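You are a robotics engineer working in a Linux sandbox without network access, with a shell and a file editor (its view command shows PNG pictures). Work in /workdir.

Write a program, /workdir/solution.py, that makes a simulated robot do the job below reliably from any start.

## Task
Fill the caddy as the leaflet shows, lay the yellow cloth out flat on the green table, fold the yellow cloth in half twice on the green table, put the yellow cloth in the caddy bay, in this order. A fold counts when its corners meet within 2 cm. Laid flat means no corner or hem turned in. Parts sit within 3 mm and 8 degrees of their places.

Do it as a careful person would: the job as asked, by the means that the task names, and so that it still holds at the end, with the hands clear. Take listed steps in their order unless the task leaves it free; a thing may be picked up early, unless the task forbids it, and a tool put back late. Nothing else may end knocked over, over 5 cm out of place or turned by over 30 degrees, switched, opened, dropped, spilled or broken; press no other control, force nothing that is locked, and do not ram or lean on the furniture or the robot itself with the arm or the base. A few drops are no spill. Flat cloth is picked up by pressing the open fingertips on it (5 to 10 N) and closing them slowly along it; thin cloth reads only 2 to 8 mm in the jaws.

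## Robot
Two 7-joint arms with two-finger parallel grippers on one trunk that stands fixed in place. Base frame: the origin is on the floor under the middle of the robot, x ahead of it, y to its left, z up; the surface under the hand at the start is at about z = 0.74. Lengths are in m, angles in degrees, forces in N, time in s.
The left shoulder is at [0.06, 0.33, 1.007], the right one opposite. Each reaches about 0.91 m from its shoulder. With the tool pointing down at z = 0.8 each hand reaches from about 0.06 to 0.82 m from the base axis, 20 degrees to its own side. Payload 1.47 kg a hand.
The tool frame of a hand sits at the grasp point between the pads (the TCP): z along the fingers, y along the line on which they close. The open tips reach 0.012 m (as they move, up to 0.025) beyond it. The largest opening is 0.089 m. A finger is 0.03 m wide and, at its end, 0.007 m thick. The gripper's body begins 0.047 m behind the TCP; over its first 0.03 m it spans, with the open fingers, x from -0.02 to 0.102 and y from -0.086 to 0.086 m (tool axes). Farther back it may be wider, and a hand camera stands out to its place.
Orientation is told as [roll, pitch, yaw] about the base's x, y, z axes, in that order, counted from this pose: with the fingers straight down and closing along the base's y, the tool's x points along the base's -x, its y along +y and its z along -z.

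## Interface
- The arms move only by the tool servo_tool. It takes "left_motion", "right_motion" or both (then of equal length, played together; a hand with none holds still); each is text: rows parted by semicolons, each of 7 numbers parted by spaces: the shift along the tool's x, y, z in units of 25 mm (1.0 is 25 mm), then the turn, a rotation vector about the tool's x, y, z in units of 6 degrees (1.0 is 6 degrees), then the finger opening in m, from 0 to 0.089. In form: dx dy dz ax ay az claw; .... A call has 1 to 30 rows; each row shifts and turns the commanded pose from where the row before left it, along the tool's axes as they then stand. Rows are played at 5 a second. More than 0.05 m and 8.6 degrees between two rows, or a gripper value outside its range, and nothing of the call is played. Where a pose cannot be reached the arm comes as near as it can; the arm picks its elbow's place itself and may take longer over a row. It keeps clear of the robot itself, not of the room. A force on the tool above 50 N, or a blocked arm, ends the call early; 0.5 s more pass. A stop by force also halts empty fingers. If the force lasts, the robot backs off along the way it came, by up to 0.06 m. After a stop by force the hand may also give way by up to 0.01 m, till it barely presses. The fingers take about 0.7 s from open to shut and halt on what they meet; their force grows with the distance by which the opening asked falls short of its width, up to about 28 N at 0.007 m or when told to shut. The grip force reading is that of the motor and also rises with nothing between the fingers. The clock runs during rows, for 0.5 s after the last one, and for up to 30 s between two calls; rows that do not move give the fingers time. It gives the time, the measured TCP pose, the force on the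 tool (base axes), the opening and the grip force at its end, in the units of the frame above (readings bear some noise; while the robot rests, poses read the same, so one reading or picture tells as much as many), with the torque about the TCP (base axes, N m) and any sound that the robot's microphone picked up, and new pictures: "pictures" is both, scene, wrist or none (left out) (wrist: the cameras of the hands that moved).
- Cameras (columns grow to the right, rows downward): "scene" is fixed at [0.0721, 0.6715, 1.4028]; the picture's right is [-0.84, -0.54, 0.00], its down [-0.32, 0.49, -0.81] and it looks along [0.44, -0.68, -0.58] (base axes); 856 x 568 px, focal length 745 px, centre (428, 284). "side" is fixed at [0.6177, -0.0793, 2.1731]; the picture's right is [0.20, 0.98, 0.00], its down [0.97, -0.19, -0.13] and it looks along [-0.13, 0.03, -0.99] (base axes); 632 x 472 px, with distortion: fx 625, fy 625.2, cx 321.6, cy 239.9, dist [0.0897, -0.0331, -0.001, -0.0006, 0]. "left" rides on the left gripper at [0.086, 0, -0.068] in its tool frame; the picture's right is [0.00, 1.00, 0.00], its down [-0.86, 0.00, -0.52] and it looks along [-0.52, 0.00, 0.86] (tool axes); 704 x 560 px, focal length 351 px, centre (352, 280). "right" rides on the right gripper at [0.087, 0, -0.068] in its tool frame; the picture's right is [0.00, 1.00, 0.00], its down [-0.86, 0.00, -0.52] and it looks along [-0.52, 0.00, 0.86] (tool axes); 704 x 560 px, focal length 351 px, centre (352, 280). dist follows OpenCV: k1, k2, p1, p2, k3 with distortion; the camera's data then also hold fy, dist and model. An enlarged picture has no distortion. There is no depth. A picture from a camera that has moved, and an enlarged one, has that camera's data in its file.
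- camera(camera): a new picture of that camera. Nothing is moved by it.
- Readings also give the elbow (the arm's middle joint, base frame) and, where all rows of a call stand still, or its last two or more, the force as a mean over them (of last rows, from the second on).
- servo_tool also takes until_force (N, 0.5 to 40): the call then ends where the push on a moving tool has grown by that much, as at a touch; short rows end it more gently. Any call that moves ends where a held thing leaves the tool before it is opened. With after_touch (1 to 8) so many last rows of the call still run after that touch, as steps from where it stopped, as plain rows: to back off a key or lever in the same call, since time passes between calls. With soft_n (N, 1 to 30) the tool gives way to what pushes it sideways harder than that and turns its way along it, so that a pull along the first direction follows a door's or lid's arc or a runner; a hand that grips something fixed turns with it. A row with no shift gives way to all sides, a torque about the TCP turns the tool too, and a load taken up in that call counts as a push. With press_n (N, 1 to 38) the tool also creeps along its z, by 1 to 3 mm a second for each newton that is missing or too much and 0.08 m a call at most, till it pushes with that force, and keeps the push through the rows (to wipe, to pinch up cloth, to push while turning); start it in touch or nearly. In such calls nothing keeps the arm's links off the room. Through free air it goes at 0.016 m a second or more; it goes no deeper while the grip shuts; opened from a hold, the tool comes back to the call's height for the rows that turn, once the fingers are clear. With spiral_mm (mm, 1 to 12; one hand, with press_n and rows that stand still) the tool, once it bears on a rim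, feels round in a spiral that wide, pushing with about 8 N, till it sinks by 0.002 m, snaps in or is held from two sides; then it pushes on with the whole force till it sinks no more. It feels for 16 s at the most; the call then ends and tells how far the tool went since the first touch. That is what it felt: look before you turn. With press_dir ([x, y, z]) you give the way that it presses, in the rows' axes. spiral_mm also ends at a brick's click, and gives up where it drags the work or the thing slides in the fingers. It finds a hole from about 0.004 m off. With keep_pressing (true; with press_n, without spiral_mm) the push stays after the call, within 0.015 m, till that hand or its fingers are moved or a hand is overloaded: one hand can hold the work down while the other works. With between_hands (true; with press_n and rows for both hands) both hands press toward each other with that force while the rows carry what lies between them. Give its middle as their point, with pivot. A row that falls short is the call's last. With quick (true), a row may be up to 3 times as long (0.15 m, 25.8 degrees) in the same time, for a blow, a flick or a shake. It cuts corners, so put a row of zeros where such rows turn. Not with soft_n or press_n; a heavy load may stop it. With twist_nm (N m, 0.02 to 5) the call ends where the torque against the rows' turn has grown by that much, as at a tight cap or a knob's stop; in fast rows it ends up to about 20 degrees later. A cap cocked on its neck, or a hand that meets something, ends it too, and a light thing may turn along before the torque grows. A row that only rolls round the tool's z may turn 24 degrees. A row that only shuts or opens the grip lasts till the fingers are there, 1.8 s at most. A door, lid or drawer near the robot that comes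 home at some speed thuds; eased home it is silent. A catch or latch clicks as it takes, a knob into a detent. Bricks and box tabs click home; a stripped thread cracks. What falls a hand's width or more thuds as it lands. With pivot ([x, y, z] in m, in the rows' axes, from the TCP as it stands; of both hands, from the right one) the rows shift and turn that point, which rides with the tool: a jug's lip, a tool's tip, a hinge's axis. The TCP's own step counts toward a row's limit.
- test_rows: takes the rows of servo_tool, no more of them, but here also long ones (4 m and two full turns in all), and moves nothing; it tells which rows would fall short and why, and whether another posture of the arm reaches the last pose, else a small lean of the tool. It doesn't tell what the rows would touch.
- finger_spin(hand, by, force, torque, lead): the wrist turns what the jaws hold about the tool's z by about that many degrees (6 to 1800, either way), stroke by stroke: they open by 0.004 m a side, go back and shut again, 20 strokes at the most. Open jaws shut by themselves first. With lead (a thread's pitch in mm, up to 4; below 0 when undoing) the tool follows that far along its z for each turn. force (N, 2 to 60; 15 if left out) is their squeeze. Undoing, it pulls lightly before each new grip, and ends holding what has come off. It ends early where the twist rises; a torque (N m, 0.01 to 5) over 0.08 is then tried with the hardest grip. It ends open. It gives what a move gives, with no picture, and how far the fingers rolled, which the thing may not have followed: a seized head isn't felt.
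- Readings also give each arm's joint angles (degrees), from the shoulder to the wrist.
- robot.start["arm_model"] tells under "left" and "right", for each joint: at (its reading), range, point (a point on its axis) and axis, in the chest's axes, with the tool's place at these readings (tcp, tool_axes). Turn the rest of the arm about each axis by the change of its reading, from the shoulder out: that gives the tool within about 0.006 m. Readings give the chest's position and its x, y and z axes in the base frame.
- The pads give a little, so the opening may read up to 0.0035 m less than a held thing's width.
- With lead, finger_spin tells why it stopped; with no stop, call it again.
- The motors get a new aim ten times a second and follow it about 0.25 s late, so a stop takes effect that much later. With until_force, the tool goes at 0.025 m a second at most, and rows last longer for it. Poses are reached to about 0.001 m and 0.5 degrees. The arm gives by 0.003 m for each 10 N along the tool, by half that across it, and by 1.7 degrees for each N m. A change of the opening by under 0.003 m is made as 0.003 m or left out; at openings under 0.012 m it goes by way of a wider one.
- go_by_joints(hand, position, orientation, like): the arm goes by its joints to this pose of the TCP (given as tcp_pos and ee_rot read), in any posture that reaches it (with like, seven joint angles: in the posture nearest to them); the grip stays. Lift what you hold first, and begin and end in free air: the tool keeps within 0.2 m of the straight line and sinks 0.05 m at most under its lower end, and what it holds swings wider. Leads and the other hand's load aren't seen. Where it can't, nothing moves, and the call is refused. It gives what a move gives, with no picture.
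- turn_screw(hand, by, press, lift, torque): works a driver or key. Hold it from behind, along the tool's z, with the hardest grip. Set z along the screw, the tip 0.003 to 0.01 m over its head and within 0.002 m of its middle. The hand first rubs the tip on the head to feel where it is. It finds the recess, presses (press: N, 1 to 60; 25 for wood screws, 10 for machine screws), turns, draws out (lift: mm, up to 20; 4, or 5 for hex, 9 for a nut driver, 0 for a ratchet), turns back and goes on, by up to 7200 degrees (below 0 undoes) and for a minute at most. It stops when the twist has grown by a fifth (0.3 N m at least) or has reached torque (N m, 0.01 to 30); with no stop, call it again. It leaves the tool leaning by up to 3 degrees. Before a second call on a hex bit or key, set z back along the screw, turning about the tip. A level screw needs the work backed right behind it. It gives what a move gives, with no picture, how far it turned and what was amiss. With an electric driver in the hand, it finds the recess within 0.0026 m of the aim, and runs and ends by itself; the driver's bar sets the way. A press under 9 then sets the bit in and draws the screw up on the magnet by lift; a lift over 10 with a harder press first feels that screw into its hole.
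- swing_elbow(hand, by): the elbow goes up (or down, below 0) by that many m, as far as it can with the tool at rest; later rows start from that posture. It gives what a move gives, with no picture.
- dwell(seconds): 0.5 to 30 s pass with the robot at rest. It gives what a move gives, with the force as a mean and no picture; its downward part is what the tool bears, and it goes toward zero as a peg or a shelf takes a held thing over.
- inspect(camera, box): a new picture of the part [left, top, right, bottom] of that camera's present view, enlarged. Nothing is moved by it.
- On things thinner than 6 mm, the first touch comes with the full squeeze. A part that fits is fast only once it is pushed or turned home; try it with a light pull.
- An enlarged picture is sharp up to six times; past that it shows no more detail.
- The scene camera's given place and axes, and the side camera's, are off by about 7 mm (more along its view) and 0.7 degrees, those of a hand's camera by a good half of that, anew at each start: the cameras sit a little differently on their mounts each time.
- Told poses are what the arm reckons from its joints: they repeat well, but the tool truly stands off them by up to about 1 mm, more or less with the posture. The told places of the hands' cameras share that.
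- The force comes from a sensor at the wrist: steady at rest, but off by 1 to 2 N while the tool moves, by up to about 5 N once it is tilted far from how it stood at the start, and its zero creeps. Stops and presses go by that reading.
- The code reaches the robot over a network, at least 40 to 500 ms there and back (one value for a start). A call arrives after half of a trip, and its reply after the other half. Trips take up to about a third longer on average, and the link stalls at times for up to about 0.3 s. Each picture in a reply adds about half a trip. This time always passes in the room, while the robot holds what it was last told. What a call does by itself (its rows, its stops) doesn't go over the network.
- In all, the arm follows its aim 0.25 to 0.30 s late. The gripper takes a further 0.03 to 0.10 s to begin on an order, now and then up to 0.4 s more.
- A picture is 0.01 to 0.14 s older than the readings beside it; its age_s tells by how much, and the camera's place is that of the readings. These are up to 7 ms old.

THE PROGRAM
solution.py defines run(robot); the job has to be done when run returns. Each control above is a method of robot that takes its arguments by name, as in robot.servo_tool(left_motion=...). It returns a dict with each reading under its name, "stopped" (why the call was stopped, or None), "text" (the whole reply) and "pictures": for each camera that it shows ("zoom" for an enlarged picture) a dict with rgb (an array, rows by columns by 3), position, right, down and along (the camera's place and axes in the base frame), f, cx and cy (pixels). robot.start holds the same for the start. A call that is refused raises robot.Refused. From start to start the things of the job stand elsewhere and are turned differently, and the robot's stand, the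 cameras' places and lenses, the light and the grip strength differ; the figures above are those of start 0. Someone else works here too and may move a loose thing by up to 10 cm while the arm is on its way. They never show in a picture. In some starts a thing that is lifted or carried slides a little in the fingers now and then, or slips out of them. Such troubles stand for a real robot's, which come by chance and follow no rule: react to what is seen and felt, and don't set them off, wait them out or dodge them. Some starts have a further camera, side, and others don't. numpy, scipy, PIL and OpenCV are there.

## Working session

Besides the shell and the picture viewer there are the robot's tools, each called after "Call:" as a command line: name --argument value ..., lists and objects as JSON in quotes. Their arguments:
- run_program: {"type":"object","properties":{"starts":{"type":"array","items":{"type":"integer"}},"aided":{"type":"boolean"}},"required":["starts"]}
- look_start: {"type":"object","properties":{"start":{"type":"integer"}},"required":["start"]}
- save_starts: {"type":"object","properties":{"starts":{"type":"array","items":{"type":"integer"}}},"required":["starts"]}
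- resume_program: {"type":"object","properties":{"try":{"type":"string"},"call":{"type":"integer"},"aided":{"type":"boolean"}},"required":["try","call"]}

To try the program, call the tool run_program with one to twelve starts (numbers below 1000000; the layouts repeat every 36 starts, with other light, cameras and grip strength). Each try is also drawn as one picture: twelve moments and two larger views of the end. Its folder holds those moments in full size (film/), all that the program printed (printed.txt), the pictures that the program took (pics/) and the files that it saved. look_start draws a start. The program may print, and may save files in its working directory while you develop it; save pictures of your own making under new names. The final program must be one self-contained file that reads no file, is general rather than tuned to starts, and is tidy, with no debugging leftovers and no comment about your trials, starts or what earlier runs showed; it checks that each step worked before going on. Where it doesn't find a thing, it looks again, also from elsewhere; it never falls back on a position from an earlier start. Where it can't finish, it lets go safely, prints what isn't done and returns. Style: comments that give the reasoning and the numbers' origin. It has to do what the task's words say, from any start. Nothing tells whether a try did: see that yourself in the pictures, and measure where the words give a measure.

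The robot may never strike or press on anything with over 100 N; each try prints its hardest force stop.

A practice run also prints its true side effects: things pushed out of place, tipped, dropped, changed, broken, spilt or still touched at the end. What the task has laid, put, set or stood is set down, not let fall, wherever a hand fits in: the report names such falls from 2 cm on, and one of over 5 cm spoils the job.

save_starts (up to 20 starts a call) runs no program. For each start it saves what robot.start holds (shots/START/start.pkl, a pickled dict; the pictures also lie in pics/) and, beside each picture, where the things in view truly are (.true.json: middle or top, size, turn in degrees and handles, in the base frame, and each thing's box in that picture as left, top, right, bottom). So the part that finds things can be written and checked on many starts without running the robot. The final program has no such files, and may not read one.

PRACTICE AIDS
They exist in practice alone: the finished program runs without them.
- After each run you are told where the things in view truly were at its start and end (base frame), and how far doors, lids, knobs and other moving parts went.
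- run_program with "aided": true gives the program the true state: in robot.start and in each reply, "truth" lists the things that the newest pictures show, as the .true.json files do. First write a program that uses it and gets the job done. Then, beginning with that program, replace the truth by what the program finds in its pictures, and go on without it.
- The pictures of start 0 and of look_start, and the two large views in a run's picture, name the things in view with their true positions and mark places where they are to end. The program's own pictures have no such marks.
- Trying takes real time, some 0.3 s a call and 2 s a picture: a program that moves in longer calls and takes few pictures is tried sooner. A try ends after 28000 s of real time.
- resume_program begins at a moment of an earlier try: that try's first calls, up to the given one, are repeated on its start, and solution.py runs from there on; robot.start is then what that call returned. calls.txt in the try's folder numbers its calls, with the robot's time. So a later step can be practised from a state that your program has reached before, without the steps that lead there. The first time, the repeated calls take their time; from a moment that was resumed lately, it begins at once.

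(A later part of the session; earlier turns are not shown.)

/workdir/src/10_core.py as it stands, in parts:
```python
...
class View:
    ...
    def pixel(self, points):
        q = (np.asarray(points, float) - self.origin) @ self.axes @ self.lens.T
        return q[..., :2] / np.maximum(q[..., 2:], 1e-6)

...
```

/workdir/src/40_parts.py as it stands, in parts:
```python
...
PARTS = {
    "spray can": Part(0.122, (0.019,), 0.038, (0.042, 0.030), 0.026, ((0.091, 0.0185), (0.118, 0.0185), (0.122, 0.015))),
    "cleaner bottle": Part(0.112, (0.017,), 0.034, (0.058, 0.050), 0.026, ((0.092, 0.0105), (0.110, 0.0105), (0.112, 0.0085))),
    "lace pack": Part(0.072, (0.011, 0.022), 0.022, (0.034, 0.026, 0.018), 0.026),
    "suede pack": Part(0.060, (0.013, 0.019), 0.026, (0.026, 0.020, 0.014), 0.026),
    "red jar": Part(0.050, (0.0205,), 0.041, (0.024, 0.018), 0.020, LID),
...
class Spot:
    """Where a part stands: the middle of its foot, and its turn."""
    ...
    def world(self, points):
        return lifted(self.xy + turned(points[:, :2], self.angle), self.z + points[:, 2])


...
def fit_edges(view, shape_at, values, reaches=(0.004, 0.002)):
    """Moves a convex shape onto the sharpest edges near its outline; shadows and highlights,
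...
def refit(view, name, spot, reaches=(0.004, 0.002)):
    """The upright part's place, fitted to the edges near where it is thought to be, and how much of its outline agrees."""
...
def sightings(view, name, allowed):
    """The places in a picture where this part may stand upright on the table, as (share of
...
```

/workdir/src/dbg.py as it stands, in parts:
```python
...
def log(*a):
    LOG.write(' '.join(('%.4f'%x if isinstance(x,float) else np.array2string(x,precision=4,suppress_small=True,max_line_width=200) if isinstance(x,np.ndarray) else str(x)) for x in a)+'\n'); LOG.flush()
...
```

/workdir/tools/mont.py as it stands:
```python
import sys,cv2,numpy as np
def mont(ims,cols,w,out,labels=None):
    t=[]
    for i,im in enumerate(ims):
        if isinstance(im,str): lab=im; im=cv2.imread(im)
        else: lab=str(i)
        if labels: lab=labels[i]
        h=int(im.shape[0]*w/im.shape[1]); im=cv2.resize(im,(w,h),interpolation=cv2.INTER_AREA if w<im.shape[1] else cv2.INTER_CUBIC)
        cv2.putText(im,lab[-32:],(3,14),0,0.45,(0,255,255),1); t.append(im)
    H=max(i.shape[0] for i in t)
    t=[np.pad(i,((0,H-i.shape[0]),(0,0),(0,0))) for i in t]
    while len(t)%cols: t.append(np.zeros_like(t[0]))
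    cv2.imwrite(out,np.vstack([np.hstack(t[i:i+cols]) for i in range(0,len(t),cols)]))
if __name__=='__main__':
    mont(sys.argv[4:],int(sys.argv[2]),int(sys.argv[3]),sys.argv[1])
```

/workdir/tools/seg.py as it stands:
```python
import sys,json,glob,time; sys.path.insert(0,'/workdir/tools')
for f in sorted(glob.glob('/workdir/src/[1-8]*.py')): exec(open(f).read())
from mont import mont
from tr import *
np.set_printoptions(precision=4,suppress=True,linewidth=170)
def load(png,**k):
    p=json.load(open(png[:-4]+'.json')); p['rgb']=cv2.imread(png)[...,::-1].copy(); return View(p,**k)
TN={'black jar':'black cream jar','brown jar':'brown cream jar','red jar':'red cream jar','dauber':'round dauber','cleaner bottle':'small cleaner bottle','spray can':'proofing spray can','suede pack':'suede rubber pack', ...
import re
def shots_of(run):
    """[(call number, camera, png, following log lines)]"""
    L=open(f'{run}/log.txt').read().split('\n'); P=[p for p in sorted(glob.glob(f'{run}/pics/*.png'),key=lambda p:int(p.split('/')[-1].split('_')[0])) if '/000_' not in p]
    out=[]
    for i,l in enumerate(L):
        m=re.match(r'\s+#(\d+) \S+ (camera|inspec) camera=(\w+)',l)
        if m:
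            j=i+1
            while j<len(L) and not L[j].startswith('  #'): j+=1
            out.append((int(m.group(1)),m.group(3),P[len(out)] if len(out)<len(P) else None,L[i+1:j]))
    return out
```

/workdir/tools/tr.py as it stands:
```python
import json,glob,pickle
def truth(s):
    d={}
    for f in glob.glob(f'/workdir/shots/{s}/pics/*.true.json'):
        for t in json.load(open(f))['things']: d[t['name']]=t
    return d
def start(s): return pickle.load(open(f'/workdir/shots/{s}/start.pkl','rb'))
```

Call:
run_program --starts '[2,3,5,9,14,16,20,22,26,29,32,34]' --aided true

```text
start 2: the program ran to its end; ended at 234 s after 178 calls; force stops 0; side effects: none; picture: runs/012_start2/film.png
truly, at the start (base frame, m): black cream jar middle [0.367, -0.265, 0.765], turned 18.0 degrees; brown cream jar middle [0.514, -0.305, 0.765], turned 97.0 degrees; red cream jar middle [0.658, -0.263, 0.765], turned 54.0 degrees; round dauber middle [0.448, -0.36, 0.775], turned -120.0 degrees; small cleaner bottle middle [0.388, -0.186, 0.796], turned -15.0 degrees; proofing spray can middle [0.64, -0.188, 0.801], turned 159.0 degrees; suede rubber pack middle [0.633, -0.384, 0.77], turned -20.0 degrees; lace pack middle [0.519, -0.23, 0.776], turned 81.0 degrees; yellow cloth middle [0.561, 0.349, 0.76], its own corners [[0.613, 0.41, 0.759], [0.606, 0.337, 0.743], [0.629, 0.33, 0.774], [0.449, 0.409, 0.741]], 23% lying open; green table top [0.67, 0.13, 0.74], turned -90.0 degrees; caddy bay top [0.472, -0.01, 0.746], turned -90.0 degrees; wooden caddy middle [0.53, -0.01, 0.758], turned -90.0 degrees
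truly, at the end (base frame, m): black cream jar middle [0.593, 0.083, 0.781], turned 84.0 degrees; brown cream jar middle [0.514, -0.305, 0.765], turned 97.0 degrees; red cream jar middle [0.592, -0.041, 0.781], turned 54.0 degrees; round dauber middle [0.592, -0.102, 0.791], turned -112.0 degrees; small cleaner bottle middle [0.653, 0.083, 0.806], turned -15.0 degrees; proofing spray can middle [0.509, -0.248, 0.759], turned -127.0 degrees; suede rubber pack middle [0.654, -0.041, 0.78], turned -90.0 degrees; lace pack middle [0.653, -0.103, 0.786], turned 90.0 degrees; yellow cloth middle [0.561, 0.349, 0.76], its own corners [[0.613, 0.41, 0.759], [0.606, 0.337, 0.743], [0.629, 0.33, 0.774], [0.449, 0.409, 0.741]], 23% lying open; green table top [0.67, 0.13, 0.74], turned -90.0 degrees; caddy bay top [0.472, -0.01, 0.746], turned -90.0 degrees; wooden caddy middle [0.53, -0.01, 0.758], turned -90.0 degrees; leaflet middle [0.842, 0.016, 0.873], turned -92.0 degrees
{'spray can'}
spray can not found
lace pack the part is not where it was
brown jar the part has been moved
brown jar the part has been moved
brown jar the part has been moved
brown jar the part has been moved

start 3: the program ran to its end; ended at 212 s after 164 calls; force stops 0; side effects: none; picture: runs/012_start3/film.png
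truly, at the start (base frame, m): black cream jar middle [0.785, -0.209, 0.765], turned 72.0 degrees; brown cream jar middle [0.391, -0.19, 0.765], turned -124.0 degrees; red cream jar middle [0.455, -0.28, 0.765], turned 36.0 degrees; round dauber middle [0.661, -0.313, 0.775], turned -100.0 degrees; small cleaner bottle middle [0.661, -0.138, 0.796], turned -85.0 degrees; proofing spray can middle [0.466, -0.183, 0.801], turned 43.0 degrees; suede rubber pack middle [0.584, -0.277, 0.77], turned -149.0 degrees; lace pack middle [0.601, -0.185, 0.776], turned 95.0 degrees; yellow cloth middle [0.6, 0.43, 0.759], its own corners [[0.675, 0.483, 0.744], [0.644, 0.382, 0.742], [0.642, 0.367, 0.742], [0.534, 0.533, 0.741]], 22% lying open; green table top [0.67, 0.18, 0.74], turned -90.0 degrees; caddy bay top [0.473, 0.04, 0.746], turned -90.0 degrees; wooden caddy middle [0.53, 0.04, 0.758], turned -90.0 degrees
truly, at the end (base frame, m): black cream jar middle [0.592, 0.132, 0.781], turned 71.0 degrees; brown cream jar middle [0.593, 0.07, 0.781], turned -104.0 degrees; red cream jar middle [0.592, 0.009, 0.781], turned 75.0 degrees; round dauber middle [0.592, -0.052, 0.791], turned -100.0 degrees; small cleaner bottle middle [0.655, 0.132, 0.806], turned -75.0 degrees; proofing spray can middle [0.655, 0.07, 0.811], turned 52.0 degrees; suede rubber pack middle [0.654, 0.008, 0.78], turned 90.0 degrees; lace pack middle [0.654, -0.053, 0.786], turned 90.0 degrees; yellow cloth middle [0.6, 0.43, 0.759], its own corners [[0.675, 0.483, 0.744], [0.644, 0.382, 0.742], [0.642, 0.367, 0.742], [0.534, 0.533, 0.741]], 22% lying open; green table top [0.67, 0.18, 0.74], turned -90.0 degrees; caddy bay top [0.473, 0.04, 0.746], turned -90.0 degrees; wooden caddy middle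 [0.53, 0.04, 0.758], turned -90.0 degrees; leaflet middle [0.838, 0.078, 0.873], turned -92.0 degrees
{'black jar'}

start 5: the program ran to its end; ended at 257 s after 167 calls; force stops 0; side effects: none; picture: runs/012_start5/film.png
truly, at the start (base frame, m): black cream jar middle [0.695, -0.332, 0.765], turned 79.0 degrees; brown cream jar middle [0.456, -0.431, 0.765], turned -20.0 degrees; red cream jar middle [0.603, -0.27, 0.765], turned 91.0 degrees; round dauber middle [0.542, -0.231, 0.775], turned -157.0 degrees; small cleaner bottle middle [0.643, -0.436, 0.796], turned 141.0 degrees; proofing spray can middle [0.514, -0.35, 0.801], turned 164.0 degrees; suede rubber pack middle [0.742, -0.225, 0.77], turned -158.0 degrees; lace pack middle [0.552, -0.413, 0.776], turned 95.0 degrees; yellow cloth middle [0.675, 0.236, 0.763], its own corners [[0.73, 0.307, 0.746], [0.732, 0.189, 0.741], [0.727, 0.159, 0.741], [0.584, 0.315, 0.749]], 22% lying open; green table top [0.72, 0.08, 0.74], turned -90.0 degrees; caddy bay top [0.522, -0.06, 0.746], turned -90.0 degrees; wooden caddy middle [0.58, -0.06, 0.758], turned -90.0 degrees
truly, at the end (base frame, m): black cream jar middle [0.641, 0.027, 0.781], turned 157.0 degrees; brown cream jar middle [0.639, -0.034, 0.781], turned 29.0 degrees; red cream jar middle [0.636, -0.097, 0.781], turned 131.0 degrees; round dauber middle [0.542, -0.231, 0.775], turned -157.0 degrees; small cleaner bottle middle [0.702, 0.025, 0.806], turned 169.0 degrees; proofing spray can middle [0.7, -0.037, 0.811], turned 161.0 degrees; suede rubber pack middle [0.698, -0.098, 0.78], turned 88.0 degrees; lace pack middle [0.696, -0.16, 0.786], turned 88.0 degrees; yellow cloth middle [0.675, 0.236,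 0.763], its own corners [[0.73, 0.307, 0.746], [0.732, 0.189, 0.741], [0.727, 0.159, 0.741], [0.584, 0.315, 0.749]], 22% lying open; green table top [0.72, 0.08, 0.74], turned -90.0 degrees; caddy bay top [0.517, -0.061, 0.746], turned -92.0 degrees; wooden caddy middle [0.574, -0.063, 0.758], turned -92.0 degrees
{'dauber'}
dauber not found

start 9: the program ran to its end; ended at 189 s after 157 calls; force stops 0; side effects: none; picture: runs/012_start9/film.png
truly, at the start (base frame, m): black cream jar middle [0.748, -0.237, 0.765], turned 86.0 degrees; brown cream jar middle [0.658, -0.453, 0.765], turned -49.0 degrees; red cream jar middle [0.658, -0.248, 0.765], turned 110.0 degrees; round dauber middle [0.771, -0.301, 0.775], turned -47.0 degrees; small cleaner bottle middle [0.558, -0.254, 0.796], turned 173.0 degrees; proofing spray can middle [0.45, -0.28, 0.801], turned -63.0 degrees; suede rubber pack middle [0.566, -0.339, 0.77], turned -10.0 degrees; lace pack middle [0.573, -0.427, 0.776], turned 3.0 degrees; yellow cloth middle [0.634, 0.314, 0.763], its own corners [[0.69, 0.388, 0.743], [0.685, 0.294, 0.742], [0.716, 0.273, 0.741], [0.522, 0.326, 0.741]], 21% lying open; green table top [0.72, 0.08, 0.74], turned -90.0 degrees; caddy bay top [0.522, -0.06, 0.746], turned -90.0 degrees; wooden caddy middle [0.58, -0.06, 0.758], turned -90.0 degrees
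truly, at the end (base frame, m): black cream jar middle [0.642, 0.032, 0.781], turned 166.0 degrees; brown cream jar middle [0.642, -0.028, 0.781], turned 0.0 degrees; red cream jar middle [0.643, -0.091, 0.781], turned 145.0 degrees; round dauber middle [0.643, -0.153, 0.791], turned -47.0 degrees; small cleaner bottle middle [0.704, 0.033, 0.806], turned -154.0 degrees; proofing spray can middle [0.704, -0.029, 0.811], turned -63.0 degrees; suede rubber pack middle [0.704, -0.09, 0.78], turned -90.0 degrees; lace pack middle [0.704, -0.153, 0.786], turned -90.0 degrees; yellow cloth middle [0.634, 0.314, 0.763], its own corners [[0.69, 0.388, 0.743], [0.685, 0.294, 0.742], [0.716, 0.273, 0.741], [0.522, 0.326, 0.741]], 21% lying open; green table top [0.72, 0.08, 0.74], turned -90.0 degrees; caddy bay top [0.522, -0.06, 0.746], turned -90.0 degrees; wooden caddy middle [0.58, -0.06, 0.758], turned -90.0 degrees; leaflet middle [0.935, 0.002, 0.873], turned -91.0 degrees
set()

start 14: the program ran to its end; ended at 172 s after 148 calls; force stops 0; side effects: none; picture: runs/012_start14/film.png
truly, at the start (base frame, m): black cream jar middle [0.661, -0.271, 0.765], turned -38.0 degrees; brown cream jar middle [0.631, -0.355, 0.765], turned -106.0 degrees; red cream jar middle [0.378, -0.352, 0.765], turned 23.0 degrees; round dauber middle [0.471, -0.246, 0.775], turned -168.0 degrees; small cleaner bottle middle [0.373, -0.243, 0.796], turned -170.0 degrees; proofing spray can middle [0.726, -0.138, 0.801], turned -99.0 degrees; suede rubber pack middle [0.566, -0.211, 0.77], turned 170.0 degrees; lace pack middle [0.468, -0.309, 0.776], turned -11.0 degrees; yellow cloth middle [0.538, 0.337, 0.759], its own corners [[0.616, 0.367, 0.744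], [0.564, 0.304, 0.741], [0.577, 0.262, 0.744], [0.477, 0.453, 0.741]], 21% lying open; green table top [0.67, 0.13, 0.74], turned -90.0 degrees; caddy bay top [0.472, -0.01, 0.746], turned -90.0 degrees; wooden caddy middle [0.53, -0.01, 0.758], turned -90.0 degrees
truly, at the end (base frame, m): black cream jar middle [0.592, 0.082, 0.781], turned 42.0 degrees; brown cream jar middle [0.592, 0.02, 0.781], turned -57.0 degrees; red cream jar middle [0.593, -0.04, 0.781], turned 63.0 degrees; round dauber middle [0.593, -0.103, 0.791], turned -168.0 degrees; small cleaner bottle middle [0.654, 0.083, 0.806], turned -170.0 degrees; proofing spray can middle [0.654, 0.02, 0.811], turned -79.0 degrees; suede rubber pack middle [0.654, -0.041, 0.78], turned 90.0 degrees; lace pack middle [0.654, -0.103, 0.786], turned -90.0 degrees; yellow cloth middle [0.538, 0.337, 0.759], its own corners [[0.616, 0.367, 0.744], [0.564, 0.304, 0.741], [0.577, 0.262, 0.744], [0.477, 0.453, 0.741]], 21% lying open; green table top [0.67, 0.13, 0.74], turned -90.0 degrees; caddy bay top [0.472, -0.01, 0.746], turned -90.0 degrees; wooden caddy middle [0.53, -0.01, 0.758], turned -90.0 degrees; leaflet middle [0.87, -0.028, 0.873], turned -90.0 degrees
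set()

start 16: the program ran to its end; ended at 225 s after 154 calls; force stops 0; side effects: none; picture: runs/012_start16/film.png
truly, at the start (base frame, m): black cream jar middle [0.62, -0.311, 0.765], turned 138.0 degrees; brown cream jar middle [0.313, -0.379, 0.765], turned -138.0 degrees; red cream jar middle [0.526, -0.342, 0.765], turned 27.0 degrees; round dauber middle [0.496, -0.411, 0.775], turned 161.0 degrees; small cleaner bottle middle [0.62, -0.107, 0.796], turned -67.0 degrees; proofing spray can middle [0.348, -0.241, 0.801], turned -41.0 degrees; suede rubber pack middle [0.577, -0.187, 0.77], turned -162.0 degrees; lace pack middle [0.463, -0.207, 0.776], turned -102.0 degrees; yellow cloth middle [0.432, 0.283, 0.761], its own corners [[0.475, 0.357, 0.751], [0.493, 0.262, 0.741], [0.501, 0.239, 0.754], [0.307, 0.302, 0.741]], 22% lying open; green table top [0.57, 0.13, 0.74], turned -90.0 degrees; caddy bay top [0.372, -0.01, 0.746], turned -90.0 degrees; wooden caddy middle [0.43, -0.01, 0.758], turned -90.0 degrees; leaflet middle [0.762, -0.034, 0.873], turned -90.0 degrees
truly, at the end (base frame, m): black cream jar middle [0.492, 0.083, 0.781], turned -142.0 degrees; brown cream jar middle [0.493, 0.02, 0.781], turned -38.0 degrees; red cream jar middle [0.493, -0.041, 0.781], turned 67.0 degrees; round dauber middle [0.493, -0.103, 0.791], turned 161.0 degrees; small cleaner bottle middle [0.555, 0.083, 0.806], turned -67.0 degrees; proofing spray can middle [0.554, 0.02, 0.811], turned -41.0 degrees; suede rubber pack middle [0.554, -0.04, 0.78], turned 90.0 degrees; lace pack middle [0.554, -0.102, 0.786], turned -90.0 degrees; yellow cloth middle [0.432, 0.283, 0.761], its own corners [[0.475, 0.357, 0.751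], [0.493, 0.262, 0.741], [0.501, 0.239, 0.754], [0.307, 0.302, 0.741]], 22% lying open; green table top [0.57, 0.13, 0.74], turned -90.0 degrees; caddy bay top [0.372, -0.01, 0.746], turned -90.0 degrees; wooden caddy middle [0.43, -0.01, 0.758], turned -90.0 degrees; leaflet middle [0.762, -0.034, 0.873], turned -90.0 degrees
set()

start 20: the program ran to its end; ended at 258 s after 168 calls; force stops 0; side effects: none; picture: runs/012_start20/film.png
truly, at the start (base frame, m): black cream jar middle [0.56, -0.352, 0.765], turned -9.0 degrees; brown cream jar middle [0.556, -0.503, 0.765], turned 106.0 degrees; red cream jar middle [0.459, -0.334, 0.765], turned -16.0 degrees; round dauber middle [0.417, -0.494, 0.775], turned 24.0 degrees; small cleaner bottle middle [0.706, -0.422, 0.796], turned -146.0 degrees; proofing spray can middle [0.489, -0.421, 0.801], turned 152.0 degrees; suede rubber pack middle [0.37, -0.326, 0.77], turned 30.0 degrees; lace pack middle [0.67, -0.355, 0.776], turned 176.0 degrees; yellow cloth middle [0.597, 0.209, 0.762], its own corners [[0.669, 0.246, 0.745], [0.637, 0.163, 0.742], [0.64, 0.132, 0.741], [0.518, 0.297, 0.763]], 20% lying open; green table top [0.67, -0.02, 0.74], turned -90.0 degrees; caddy bay top [0.472, -0.16, 0.746], turned -90.0 degrees; wooden caddy middle [0.53, -0.16, 0.758], turned -90.0 degrees
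truly, at the end (base frame, m): black cream jar middle [0.593, -0.067, 0.781], turned 71.0 degrees; brown cream jar middle [0.592, -0.129, 0.781], turned 156.0 degrees; red cream jar middle [0.592, -0.191, 0.781], turned 25.0 degrees; round dauber middle [0.59, -0.251, 0.791], turned 19.0 degrees; small cleaner bottle middle [0.655, -0.069, 0.806], turned -146.0 degrees; proofing spray can middle [0.653, -0.131, 0.811], turned 141.0 degrees; suede rubber pack middle [0.37, -0.326, 0.77], turned 30.0 degrees; lace pack middle [0.652, -0.252, 0.786], turned 90.0 degrees; yellow cloth middle [0.597, 0.209, 0.762], its own corners [[0.669, 0.246, 0.745], [0.637, 0.163, 0.742], [0.64, 0.132, 0.741], [0.518, 0.297, 0.763]], 20% lying open; green table top [0.67, -0.02, 0.74], turned -90.0 degrees; caddy bay top [0.472, -0.157, 0.746], turned -91.0 degrees; wooden caddy middle [0.529, -0.158, 0.758], turned -91.0 degrees; leaflet middle [0.886, -0.109, 0.873], turned -87.0 degrees
{'suede pack'}
suede pack not found

start 22: the program ran to its end; ended at 246 s after 179 calls; force stops 0; side effects: none; picture: runs/012_start22/film.png
truly, at the start (base frame, m): black cream jar middle [0.585, -0.49, 0.765], turned -153.0 degrees; brown cream jar middle [0.725, -0.497, 0.765], turned 105.0 degrees; red cream jar middle [0.623, -0.572, 0.765], turned -126.0 degrees; round dauber middle [0.512, -0.527, 0.775], turned -57.0 degrees; small cleaner bottle middle [0.662, -0.658, 0.796], turned -3.0 degrees; proofing spray can middle [0.822, -0.448, 0.801], turned -92.0 degrees; suede rubber pack middle [0.603, -0.695, 0.77], turned -98.0 degrees; lace pack middle [0.547, -0.618, 0.776], turned 26.0 degrees; yellow cloth middle [0.606, 0.038, 0.762], its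 own corners [[0.681, 0.099, 0.759], [0.646, -0.002, 0.741], [0.658, -0.017, 0.748], [0.503, 0.117, 0.741]], 21% lying open; green table top [0.77, -0.17, 0.74], turned -90.0 degrees; caddy bay top [0.572, -0.31, 0.746], turned -90.0 degrees; wooden caddy middle [0.63, -0.31, 0.758], turned -90.0 degrees
truly, at the end (base frame, m): black cream jar middle [0.693, -0.218, 0.781], turned -73.0 degrees; brown cream jar middle [0.725, -0.497, 0.765], turned 105.0 degrees; red cream jar middle [0.693, -0.341, 0.781], turned -126.0 degrees; round dauber middle [0.693, -0.402, 0.791], turned -57.0 degrees; small cleaner bottle middle [0.754, -0.218, 0.806], turned 1.0 degrees; proofing spray can middle [0.755, -0.279, 0.811], turned -72.0 degrees; suede rubber pack middle [0.754, -0.34, 0.78], turned 90.0 degrees; lace pack middle [0.754, -0.403, 0.786], turned 90.0 degrees; yellow cloth middle [0.606, 0.038, 0.762], its own corners [[0.681, 0.099, 0.759], [0.646, -0.002, 0.741], [0.658, -0.017, 0.748], [0.503, 0.117, 0.741]], 21% lying open; green table top [0.77, -0.17, 0.74], turned -90.0 degrees; caddy bay top [0.572, -0.31, 0.746], turned -90.0 degrees; wooden caddy middle [0.63, -0.31, 0.758], turned -90.0 degrees; leaflet middle [0.972, -0.332, 0.873], turned -86.0 degrees
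set()
black jar stopped in row 2 (right hand): the held thing left the tool; the commanded pose is now the measured one
brown jar the part has been moved
brown jar the part has been moved
brown jar the part has been moved
brown jar the part has been moved

start 26: the program ran to its end; ended at 272 s after 182 calls; force stops 0; side effects: none; picture: runs/012_start26/film.png
truly, at the start (base frame, m): black cream jar middle [0.693, -0.201, 0.765], turned 55.0 degrees; brown cream jar middle [0.46, -0.204, 0.765], turned -89.0 degrees; red cream jar middle [0.598, -0.292, 0.765], turned -180.0 degrees; round dauber middle [0.534, -0.311, 0.775], turned -34.0 degrees; small cleaner bottle middle [0.474, -0.338, 0.796], turned -108.0 degrees; proofing spray can middle [0.532, -0.181, 0.801], turned 171.0 degrees; suede rubber pack middle [0.401, -0.387, 0.77], turned -53.0 degrees; lace pack middle [0.738, -0.386, 0.776], turned 20.0 degrees; yellow cloth middle [0.594, 0.306, 0.764], its own corners [[0.656, 0.371, 0.747], [0.642, 0.287, 0.741], [0.668, 0.266, 0.741], [0.476, 0.331, 0.741]], 20% lying open; green table top [0.67, 0.13, 0.74], turned -90.0 degrees; caddy bay top [0.472, -0.01, 0.746], turned -90.0 degrees; wooden caddy middle [0.53, -0.01, 0.758], turned -90.0 degrees; leaflet middle [0.849, -0.08, 0.873], turned -89.0 degrees
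truly, at the end (base frame, m): black cream jar middle [0.592, 0.082, 0.781], turned 135.0 degrees; brown cream jar middle [0.46, -0.204, 0.765], turned -89.0 degrees; red cream jar middle [0.598, -0.292, 0.765], turned -180.0 degrees; round dauber middle [0.592, -0.103, 0.791], turned -34.0 degrees; small cleaner bottle middle [0.653, 0.083, 0.806], turned -108.0 degrees; proofing spray can middle [0.654, 0.021, 0.811], turned -179.0 degrees; suede rubber pack middle [0.654, -0.04, 0.78], turned -90.0 degrees; lace pack middle [0.654, -0.102, 0.786], turned -90.0 degrees; yellow cloth middle [0.594, 0.306, 0.764], its own corners [[0.656, 0.371, 0.747], [0.642, 0.287, 0.741], [0.668, 0.266, 0.741], [0.476, 0.331, 0.741]], 20% lying open; green table top [0.67, 0.13, 0.74], turned -90.0 degrees; caddy bay top [0.472, -0.01, 0.746], turned -90.0 degrees; wooden caddy middle [0.53, -0.01, 0.758], turned -90.0 degrees; leaflet middle [0.849, -0.08, 0.873], turned -89.0 degrees
{'lace pack'}
brown jar the part has been moved
brown jar the part has been moved
brown jar the part has been moved
brown jar the part has been moved
red jar the part has been moved
red jar the part has been moved
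red jar the part has been moved
red jar the part has been moved

start 29: the program ran to its end; ended at 226 s after 171 calls; force stops 0; side effects: none; picture: runs/012_start29/film.png
truly, at the start (base frame, m): black cream jar middle [0.779, -0.397, 0.765], turned 149.0 degrees; brown cream jar middle [0.521, -0.452, 0.765], turned -72.0 degrees; red cream jar middle [0.554, -0.534, 0.765], turned 7.0 degrees; round dauber middle [0.598, -0.386, 0.775], turned 52.0 degrees; small cleaner bottle middle [0.576, -0.606, 0.796], turned 82.0 degrees; proofing spray can middle [0.756, -0.494, 0.801], turned -158.0 degrees; suede rubber pack middle [0.425, -0.405, 0.77], turned 76.0 degrees; lace pack middle [0.358, -0.479, 0.776], turned 53.0 degrees; yellow cloth middle [0.538, 0.152, 0.761], its own corners [[0.639, 0.181, 0.761], [0.58, 0.102, 0.743], [0.574, 0.086, 0.741], [0.479, 0.257, 0.741]], 23% lying open; green table top [0.67, -0.07, 0.74], turned -90.0 degrees; caddy bay top [0.472, -0.21, 0.746], turned -90.0 degrees; wooden caddy middle [0.53, -0.21, 0.758], turned -90.0 degrees; leaflet middle [0.819, -0.128, 0.873], turned -89.0 degrees
truly, at the end (base frame, m): black cream jar middle [0.594, -0.118, 0.781], turned -76.0 degrees; brown cream jar middle [0.593, -0.18, 0.781], turned -22.0 degrees; red cream jar middle [0.593, -0.241, 0.781], turned 47.0 degrees; round dauber middle [0.659, -0.387, 0.755], turned 126.0 degrees; small cleaner bottle middle [0.655, -0.118, 0.806], turned 82.0 degrees; proofing spray can middle [0.655, -0.18, 0.811], turned -158.0 degrees; suede rubber pack middle [0.654, -0.241, 0.78], turned 90.0 degrees; lace pack middle [0.654, -0.303, 0.786], turned 90.0 degrees; yellow cloth middle [0.538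, 0.152, 0.761], its own corners [[0.639, 0.181, 0.761], [0.58, 0.102, 0.743], [0.574, 0.086, 0.741], [0.479, 0.257, 0.741]], 23% lying open; green table top [0.67, -0.07, 0.74], turned -90.0 degrees; caddy bay top [0.472, -0.21, 0.746], turned -90.0 degrees; wooden caddy middle [0.53, -0.21, 0.758], turned -90.0 degrees; leaflet middle [0.819, -0.128, 0.873], turned -89.0 degrees
{'dauber'}
black jar the part is not where it was
dauber not found

start 32: the program ran to its end; ended at 255 s after 197 calls; force stops 0; side effects: none; picture: runs/012_start32/film.png
truly, at the start (base frame, m): black cream jar middle [0.839, -0.334, 0.765], turned 25.0 degrees; brown cream jar middle [0.637, -0.324, 0.765], turned -114.0 degrees; red cream jar middle [0.483, -0.365, 0.765], turned 21.0 degrees; round dauber middle [0.665, -0.235, 0.775], turned 143.0 degrees; small cleaner bottle middle [0.58, -0.211, 0.796], turned 49.0 degrees; proofing spray can middle [0.748, -0.24, 0.801], turned -146.0 degrees; suede rubber pack middle [0.672, -0.407, 0.77], turned -102.0 degrees; lace pack middle [0.5, -0.267, 0.776], turned -67.0 degrees; yellow cloth middle [0.625, 0.32, 0.759], its own corners [[0.703, 0.343, 0.759], [0.649, 0.287, 0.741], [0.668, 0.262, 0.741], [0.555, 0.417, 0.741]], 21% lying open; green table top [0.77, 0.13, 0.74], turned -90.0 degrees; caddy bay top [0.572, -0.01, 0.746], turned -90.0 degrees; wooden caddy middle [0.63, -0.01, 0.758], turned -90.0 degrees
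truly, at the end (base frame, m): black cream jar middle [0.693, 0.082, 0.781], turned 25.0 degrees; brown cream jar middle [0.692, 0.02, 0.781], turned -104.0 degrees; red cream jar middle [0.693, -0.041, 0.781], turned 61.0 degrees; round dauber middle [0.692, -0.102, 0.791], turned 143.0 degrees; small cleaner bottle middle [0.754, 0.082, 0.806], turned 69.0 degrees; proofing spray can middle [0.754, 0.021, 0.811], turned -146.0 degrees; suede rubber pack middle [0.671, -0.408, 0.77], turned -99.0 degrees; lace pack middle [0.754, -0.102, 0.786], turned -90.0 degrees; yellow cloth middle [0.625, 0.32, 0.759], its own corners [[0.703, 0.343, 0.759], [0.649, 0.287, 0.741], [0.668, 0.262, 0.741], [0.555, 0.417, 0.741]], 21% lying open; green table top [0.77, 0.13, 0.74], turned -90.0 degrees; caddy bay top [0.573, -0.01, 0.746], turned -90.0 degrees; wooden caddy middle [0.63, -0.01, 0.758], turned -90.0 degrees; leaflet middle [0.95, -0.04, 0.873], turned -91.0 degrees
set()
suede pack the move was refused: it found no way there; nothing moved
suede pack the move was refused: it found no way there; nothing moved
suede pack the move was refused: it found no way there; nothing moved
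suede pack the move was refused: it found no way there; nothing moved

start 34: the program ran to its end; ended at 250 s after 160 calls; force stops 0; side effects: none; picture: runs/012_start34/film.png
truly, at the start (base frame, m): black cream jar middle [0.675, -0.253, 0.765], turned -73.0 degrees; brown cream jar middle [0.537, -0.247, 0.765], turned 93.0 degrees; red cream jar middle [0.753, -0.193, 0.765], turned -123.0 degrees; round dauber middle [0.404, -0.263, 0.775], turned 174.0 degrees; small cleaner bottle middle [0.604, -0.174, 0.796], turned -178.0 degrees; proofing spray can middle [0.631, -0.323, 0.801], turned 112.0 degrees; suede rubber pack middle [0.468, -0.179, 0.77], turned 109.0 degrees; lace pack middle [0.756, -0.315, 0.776], turned -125.0 degrees; yellow cloth middle [0.556, 0.308, 0.761], its own corners [[0.625, 0.353, 0.752], [0.608, 0.272, 0.744], [0.621, 0.24, 0.741], [0.459, 0.374, 0.741]], 22% lying open; green table top [0.72, 0.13, 0.74], turned -90.0 degrees; caddy bay top [0.522, -0.01, 0.746], turned -90.0 degrees; wooden caddy middle [0.58, -0.01, 0.758], turned -90.0 degrees
truly, at the end (base frame, m): black cream jar middle [0.642, 0.083, 0.781], turned 7.0 degrees; brown cream jar middle [0.642, 0.02, 0.781], turned 143.0 degrees; red cream jar middle [0.642, -0.042, 0.781], turned -83.0 degrees; round dauber middle [0.404, -0.263, 0.775], turned 174.0 degrees; small cleaner bottle middle [0.705, 0.082, 0.806], turned -168.0 degrees; proofing spray can middle [0.704, 0.021, 0.811], turned 122.0 degrees; suede rubber pack middle [0.705, -0.04, 0.78], turned 90.0 degrees; lace pack middle [0.704, -0.102, 0.786], turned -90.0 degrees; yellow cloth middle [0.556, 0.308, 0.761], its own corners [[0.625, 0.353, 0.752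], [0.608, 0.272, 0.744], [0.621, 0.24, 0.741], [0.459, 0.374, 0.741]], 22% lying open; green table top [0.72, 0.13, 0.74], turned -90.0 degrees; caddy bay top [0.522, -0.01, 0.746], turned -90.0 degrees; wooden caddy middle [0.58, -0.01, 0.758], turned -90.0 degrees
{'dauber'}
dauber not found
```

```bash
cd /workdir; for s in 2 5 22 26 29 20 34; do echo == $s; grep -E 'TROUBLE|MOVED|SPIRAL' runs/012_start$s/log.txt | sed "s/{'name': '[a-z ]*', //; s/'size[^]]*], //" | cut -c1-250 | uniq; done; echo; grep -h -E 'INHAND' runs/012_*/log.txt | awk '{$1="";print}' | grep -E '[-\[ ]([2-9]|[0-9][0-9])\.[0-9]?[] ]|tilt[1-9]' | cut -c1-100
```

```text
== 2
TROUBLE spray can not found 'centre': [0.64, -0.188, 0.801], 'yaw': 159.0, 'tilt': 0, 'foot_top_z': [0.74, 0.862]}
TROUBLE lace pack the part is not where it was 'centre': [0.477, -0.281, 0.776], 'yaw': 92.0, 'tilt': 0, 'foot_top_z': [0.74, 0.812]}
TROUBLE brown jar the part has been moved 'centre': [0.514, -0.305, 0.765], 'yaw': 97.0, 'tilt': 0, 'foot_top_z': [0.74, 0.79]}
== 5
   SPIRAL suede pack short 0.0004 [-0.0011 -0.0003  0.0004] off[ 0.5 -0.1  0.2] tilt0 yaw90.0 ['clock: 117.5', 'left_tcp_pos: [0.485, 0.3722, 1.08]']
   SPIRAL lace pack short -0.0000 [-0.0021 -0.0024 -0.    ] off[-0.5 -0.7 -0.2] tilt0 yaw90.0 ['clock: 145.8', 'left_tcp_pos: [0.485, 0.3722, 1.08]']
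   SPIRAL black jar short 0.0002 [-0.0012 -0.0002  0.0002] off[-0.2  1.   0.1] tilt0 yaw159.0 ['clock: 175.1', 'left_tcp_pos: [0.4852, 0.372, 1.0799]']
   SPIRAL red jar short 0.0001 [-0.0088 -0.0063  0.0001] off[ 0.3  0.9 -0.1] tilt1 yaw130.0 ['clock: 233.7', 'left_tcp_pos: [0.4853, 0.3725, 1.0798]']
TROUBLE dauber not found 'centre': [0.542, -0.231, 0.775], 'yaw': -157.0, 'tilt': 0, 'foot_top_z': [0.74, 0.81]}
== 22
TROUBLE black jar stopped in row 2 (right hand): the held thing left the tool; the commanded pose is now the measured one 'centre': [0.581, -0.492, 0.765], 'yaw': -152.0, 'tilt': 0, 'foot_top_z': [0.74, 0.79]}
TROUBLE brown jar the part has been moved 'centre': [0.725, -0.497, 0.765], 'yaw': 105.0, 'tilt': 0, 'foot_top_z': [0.74, 0.79]}
== 26
TROUBLE brown jar the part has been moved 'centre': [0.46, -0.204, 0.765], 'yaw': -89.0, 'tilt': 0, 'foot_top_z': [0.74, 0.79]}
TROUBLE red jar the part has been moved 'centre': [0.598, -0.292, 0.765], 'yaw': -180.0, 'tilt': 0, 'foot_top_z': [0.74, 0.79]}
== 29
TROUBLE black jar the part is not where it was 'centre': [0.779, -0.397, 0.765], 'yaw': 149.0, 'tilt': 0, 'foot_top_z': [0.74, 0.79]}
TROUBLE dauber not found 'centre': [0.659, -0.387, 0.755], 'yaw': 126.0, 'tilt': 90, 'foot_top_z': [0.736, 0.773]}
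== 20
   SPIRAL cleaner bottle short 0.0008 [0.0001 0.0001 0.0008] off[-2.   1.3  0.8] tilt1 yaw-145.0 ['clock: 78.0', 'left_tcp_pos: [0.4307, 0.266, 1.0801]']
TROUBLE suede pack not found 'centre': [0.37, -0.326, 0.77], 'yaw': 30.0, 'tilt': 0, 'foot_top_z': [0.74, 0.8]}
   SPIRAL lace pack short 0.0000 [-0.0018 -0.0007  0.    ] off[0.3 0.  0. ] tilt1 yaw89.0 ['clock: 149.8', 'left_tcp_pos: [0.4309, 0.266, 1.08]']
   SPIRAL red jar short 0.0004 [-0.0011 -0.0005  0.0004] off[-0.5  0.7  0.3] tilt0 yaw25.0 ['clock: 219.1', 'left_tcp_pos: [0.431, 0.2662, 1.0798]']
   SPIRAL dauber short -0.0011 [ 0.0016  0.002  -0.0011] off[ 1.2  0.7 -2.1] tilt5 yaw20.0 ['clock: 254.1', 'left_tcp_pos: [0.431, 0.2662, 1.0799]']
== 34
TROUBLE dauber not found 'centre': [0.404, -0.263, 0.775], 'yaw': 174.0, 'tilt': 0, 'foot_top_z': [0.74, 0.81]}

 spray can off[ 0.4 -1. -0.1] tilt0 yaw-79.0 0.0377
 lace pack off[ 0.3 -0.1 0.2] tilt0 yaw-90.0 0.0216
 brown jar off[ 0.4 -0.2 0.5] tilt0 yaw-56.0 0.0407
 cleaner bottle off[ 0.6 -1.2 -0.2] tilt0 yaw-67.0 0.0331
 spray can off[ 0.5 -0.3 -0.1] tilt0 yaw-41.0 0.0380
 lace pack off[ 0.4 -1. 0.2] tilt0 yaw-90.0 0.0216
 brown jar off[-0.2 -0.2 -0. ] tilt0 yaw-38.0 0.0409
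 dauber off[-0.1 -0.3 0.1] tilt1 yaw161.0 0.0212
 cleaner bottle off[1. 0.1 0.2] tilt0 yaw-15.0 0.0336
 suede pack off[ 0.1 0.2 -0.9] tilt0 yaw-90.0 0.0259
 lace pack off[0.3 0.9 4.6] tilt1 yaw90.0 0.0218
 dauber off[0.1 0. 0.1] tilt1 yaw-112.0 0.0218
 black jar off[0.3 1. 3.2] tilt0 yaw71.0 0.0403
 dauber off[-0.4 1.3 0.6] tilt1 yaw18.0 0.0218
 spray can off[-1.2 -0.7 -0.5] tilt0 yaw-72.0 0.0381
 suede pack off[ 0.1 -1.6 2.8] tilt0 yaw90.0 0.0260
 black jar off[-0.3 -1.3 1.6] tilt0 yaw-73.0 0.0403
 dauber off[-1.7 -1.1 -1.1] tilt0 yaw-57.0 0.0216
 suede pack off[-0.8 -0.8 2.4] tilt0 yaw-90.0 0.0260
 lace pack off[-0.5 -0.4 5.8] tilt0 yaw-90.0 0.0216
 dauber off[ 0.3 0.9 -0.3] tilt1 yaw-34.0 0.0216
 black jar off[-0.3 0.9 -0. ] tilt0 yaw-76.0 0.0408
 brown jar off[0.1 1.4 3.7] tilt1 yaw-22.0 0.0405
 cleaner bottle off[ 0.2 -0.2 -0.2] tilt0 yaw-75.0 0.0332
 dauber off[ 0.7 -1.2 0.8] tilt1 yaw-100.0 0.0216
 lace pack off[-0.5 0.8 -0.4] tilt0 yaw-90.0 0.0216
 dauber off[0.1 0.4 0.3] tilt1 yaw143.0 0.0212
 lace pack off[ 0.5 -1.7 -0.3] tilt0 yaw-90.0 0.0216
 red jar off[ 1. -0.7 0.9] tilt0 yaw-83.0 0.0408
 spray can off[0.6 1.7 0.1] tilt1 yaw163.0 0.0380
 cleaner bottle off[-0. -0.5 6.5] tilt0 yaw-154.0 0.0333
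 spray can off[-0.1 -0.6 0. ] tilt0 yaw-63.0 0.0377
 suede pack off[ 0. -0.6 4.6] tilt1 yaw-90.0 0.0258
 lace pack off[ 0.4 -0.4 0.2] tilt0 yaw-90.0 0.0218
 dauber off[-0.1 -1.3 0.4] tilt0 yaw-47.0 0.0218
```

View /workdir/runs/012_start2/film.png

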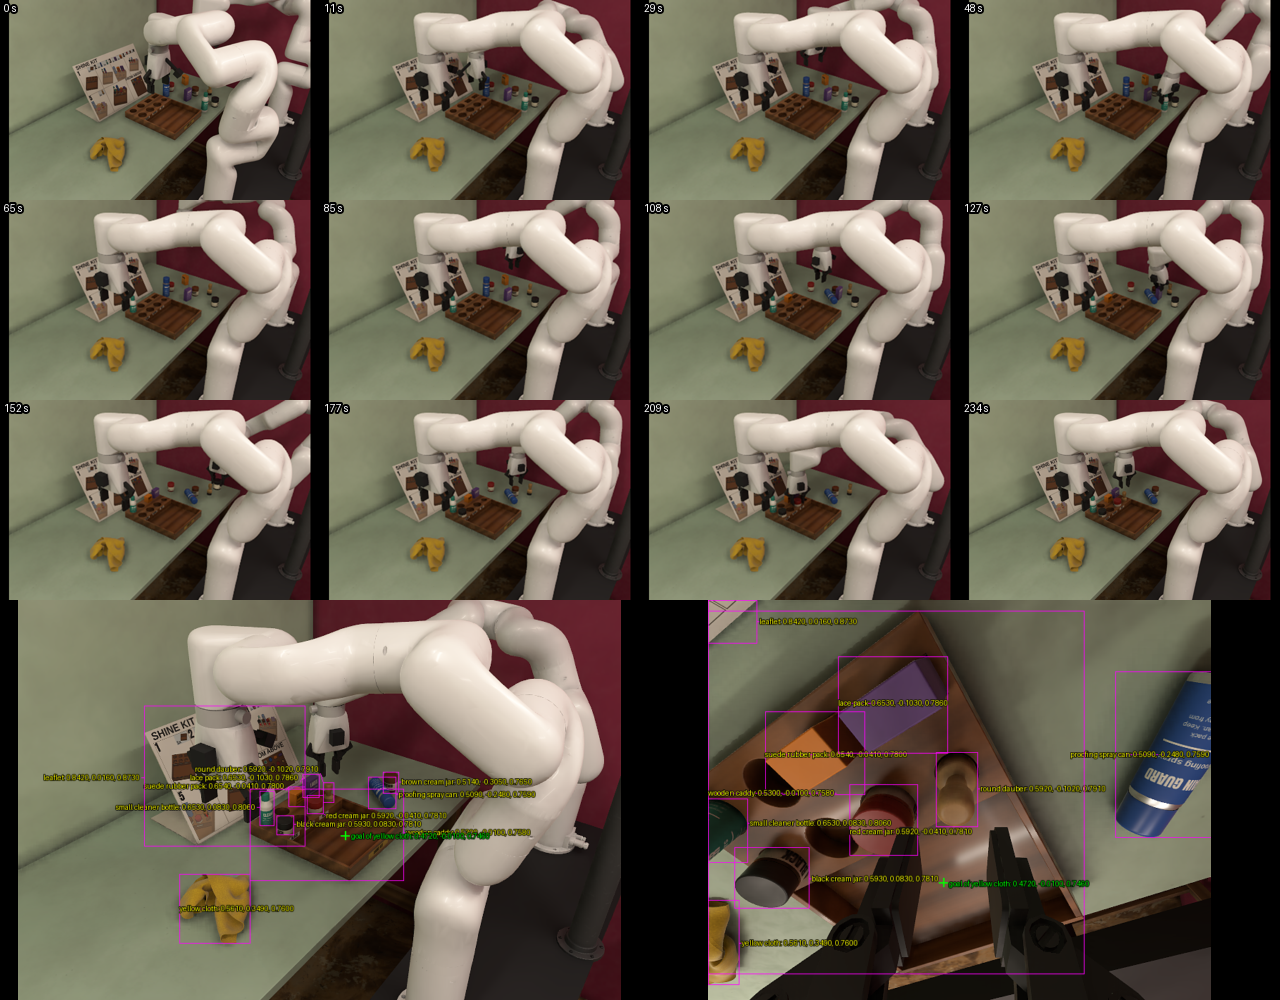

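```bash
cd /workdir; cat > /tmp/ev.py <<'E'
exec(open('/workdir/tools/seg.py').read())
ims=[];labs=[]
def crop(v,c,sz=110):
    u,w=v.pixel(c).astype(int); im=np.pad(v.rgb[...,::-1],((sz,sz),(sz,sz),(0,0))); return im[max(w,0)+sz//2:max(w,0)+sz*3//2,max(u,0)+sz//2:max(u,0)+sz*3//2].copy()
for s,name in ((2,'spray can'),(5,'dauber'),(20,'suede pack'),(34,'dauber'),(29,'dauber'),(2,'brown jar'),(26,'red jar'),(22,'brown jar')):
    run=f'runs/012_start{s}'; T=truth(s); txt=open(run+'/log.txt').read(); t=T[TN[name]]
    mount=np.array(re.search(r'CAL right \[.*?\].*?\[(.*?)\]',txt).group(1).split(),float); k=0
    for n,c,p,ls in shots_of(run)[7:]:
        v=load(p,mount=mount); u=v.pixel(t['centre'])
        if 'jar' in name and not any(l.startswith('   hover '+name) for l in ls): continue
        if not(20<u[0]<684 and 20<u[1]<400): continue
        sh,sp=refit(v,name,Spot(t['centre'],t['yaw']-90)); f=[x for x in sightings(v,name,lambda xy:np.linalg.norm(xy-t['centre'][:2])<0.03)]
        part=PARTS[name]; raw=fit_edges(v,lambda q:Spot(q,t['yaw']-90).world(part.shape),np.array(t['centre'][:2]))[0]
        ims.append(crop(v,np.array(t['centre'])+[0,0,part.height*.25])); labs.append('%d r%.2f c%.2f s%.2f'%(s,raw,sh,f[0][0] if f else -1)); k+=1
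        if k==(1 if 'jar' in name else 4): break
mont(ims,8,190,'v/a.png',labs)
E
python3 /tmp/ev.py; grep -B3 -A3 'refused' runs/012_start32/log.txt | head -12 | cut -c1-420
```

```text
  #61 80.7 camera camera=right
   grip suede pack 0.97 (0.1,-0.1,0.2) off[ 0.2  0.3 -0.2] tilt0 yaw-101.0
  #62 83.1 servo_  r n3 p[0.6735, -0.3998, 0.912] r[-0.1, -40.0, -101.3] F[-0.2, -0.3, 0.6] w0.0260 g26 j7=-61 e[ 0.29 -0.3   1.19]
TROUBLE suede pack the move was refused: it found no way there; nothing moved {'name': 'suede rubber pack', 'centre': [0.672, -0.408, 0.88], 'size': [0.038, 0.026, 0.06], 'yaw': -101.0, 'tilt': 0, 'foot_top_z': [0.849, 0.91]}
  #63 85.4 servo_  r n2 p[0.6736, -0.3985, 0.9128] r[-0.1, -40.0, -101.3] F[-0.2, 0.2, 0.9] w0.0380 g0 j7=-61 e[ 0.29 -0.3   1.19] heard: thud
  #64 86.5 servo_  r n2 p[0.673, -0.398, 0.9633] r[-0.1, -39.9, -101.3] F[-0.5, -0.2, 0.9] w0.0380 g0 j7=-65 e[ 0.28 -0.3   1.2 ]
  #65 88.1 go_by_ hand=right position=[0.6929172550974599, -0.32119365622881063, 1.0399684319724307] orientation=[4.8962323233800085, 1.0146014589726535, -101.29291912923222] like=[0.8196227578035113, 28.772404119680797, 0.0, 67.31589078544683, -0.03208565888574402, 78.90418300437288, -77.83837982190352] r n1 p[0.6925, -0.3209, 1.0397] r[4.7, 0.7, -101.4] F[0.2, 0.3, -0.1] w0.0380 g0 j7=-77 e[ 0.25 -0.33  1.24]
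--
  #75 98.8 camera camera=right
   grip suede pack 0.85 (-0.1,0.7,0.1) off[0.3 0.8 0.1] tilt0 yaw-106.0
  #76 101.2 servo_  r n3 p[0.6747, -0.3999, 0.9312] r[0.2, -39.9, -105.6] F[-0.4, -0.2, 0.5] w0.0260 g26 j7=-61 e[ 0.3  -0.3   1.18]
TROUBLE suede pack the move was refused: it found no way there; nothing moved {'name': 'suede rubber pack', 'centre': [0.672, -0.408, 0.898], 'size': [0.038, 0.026, 0.06], 'yaw': -106.0, 'tilt': 0, 'foot_top_z': [0.868, 0.929]}
```

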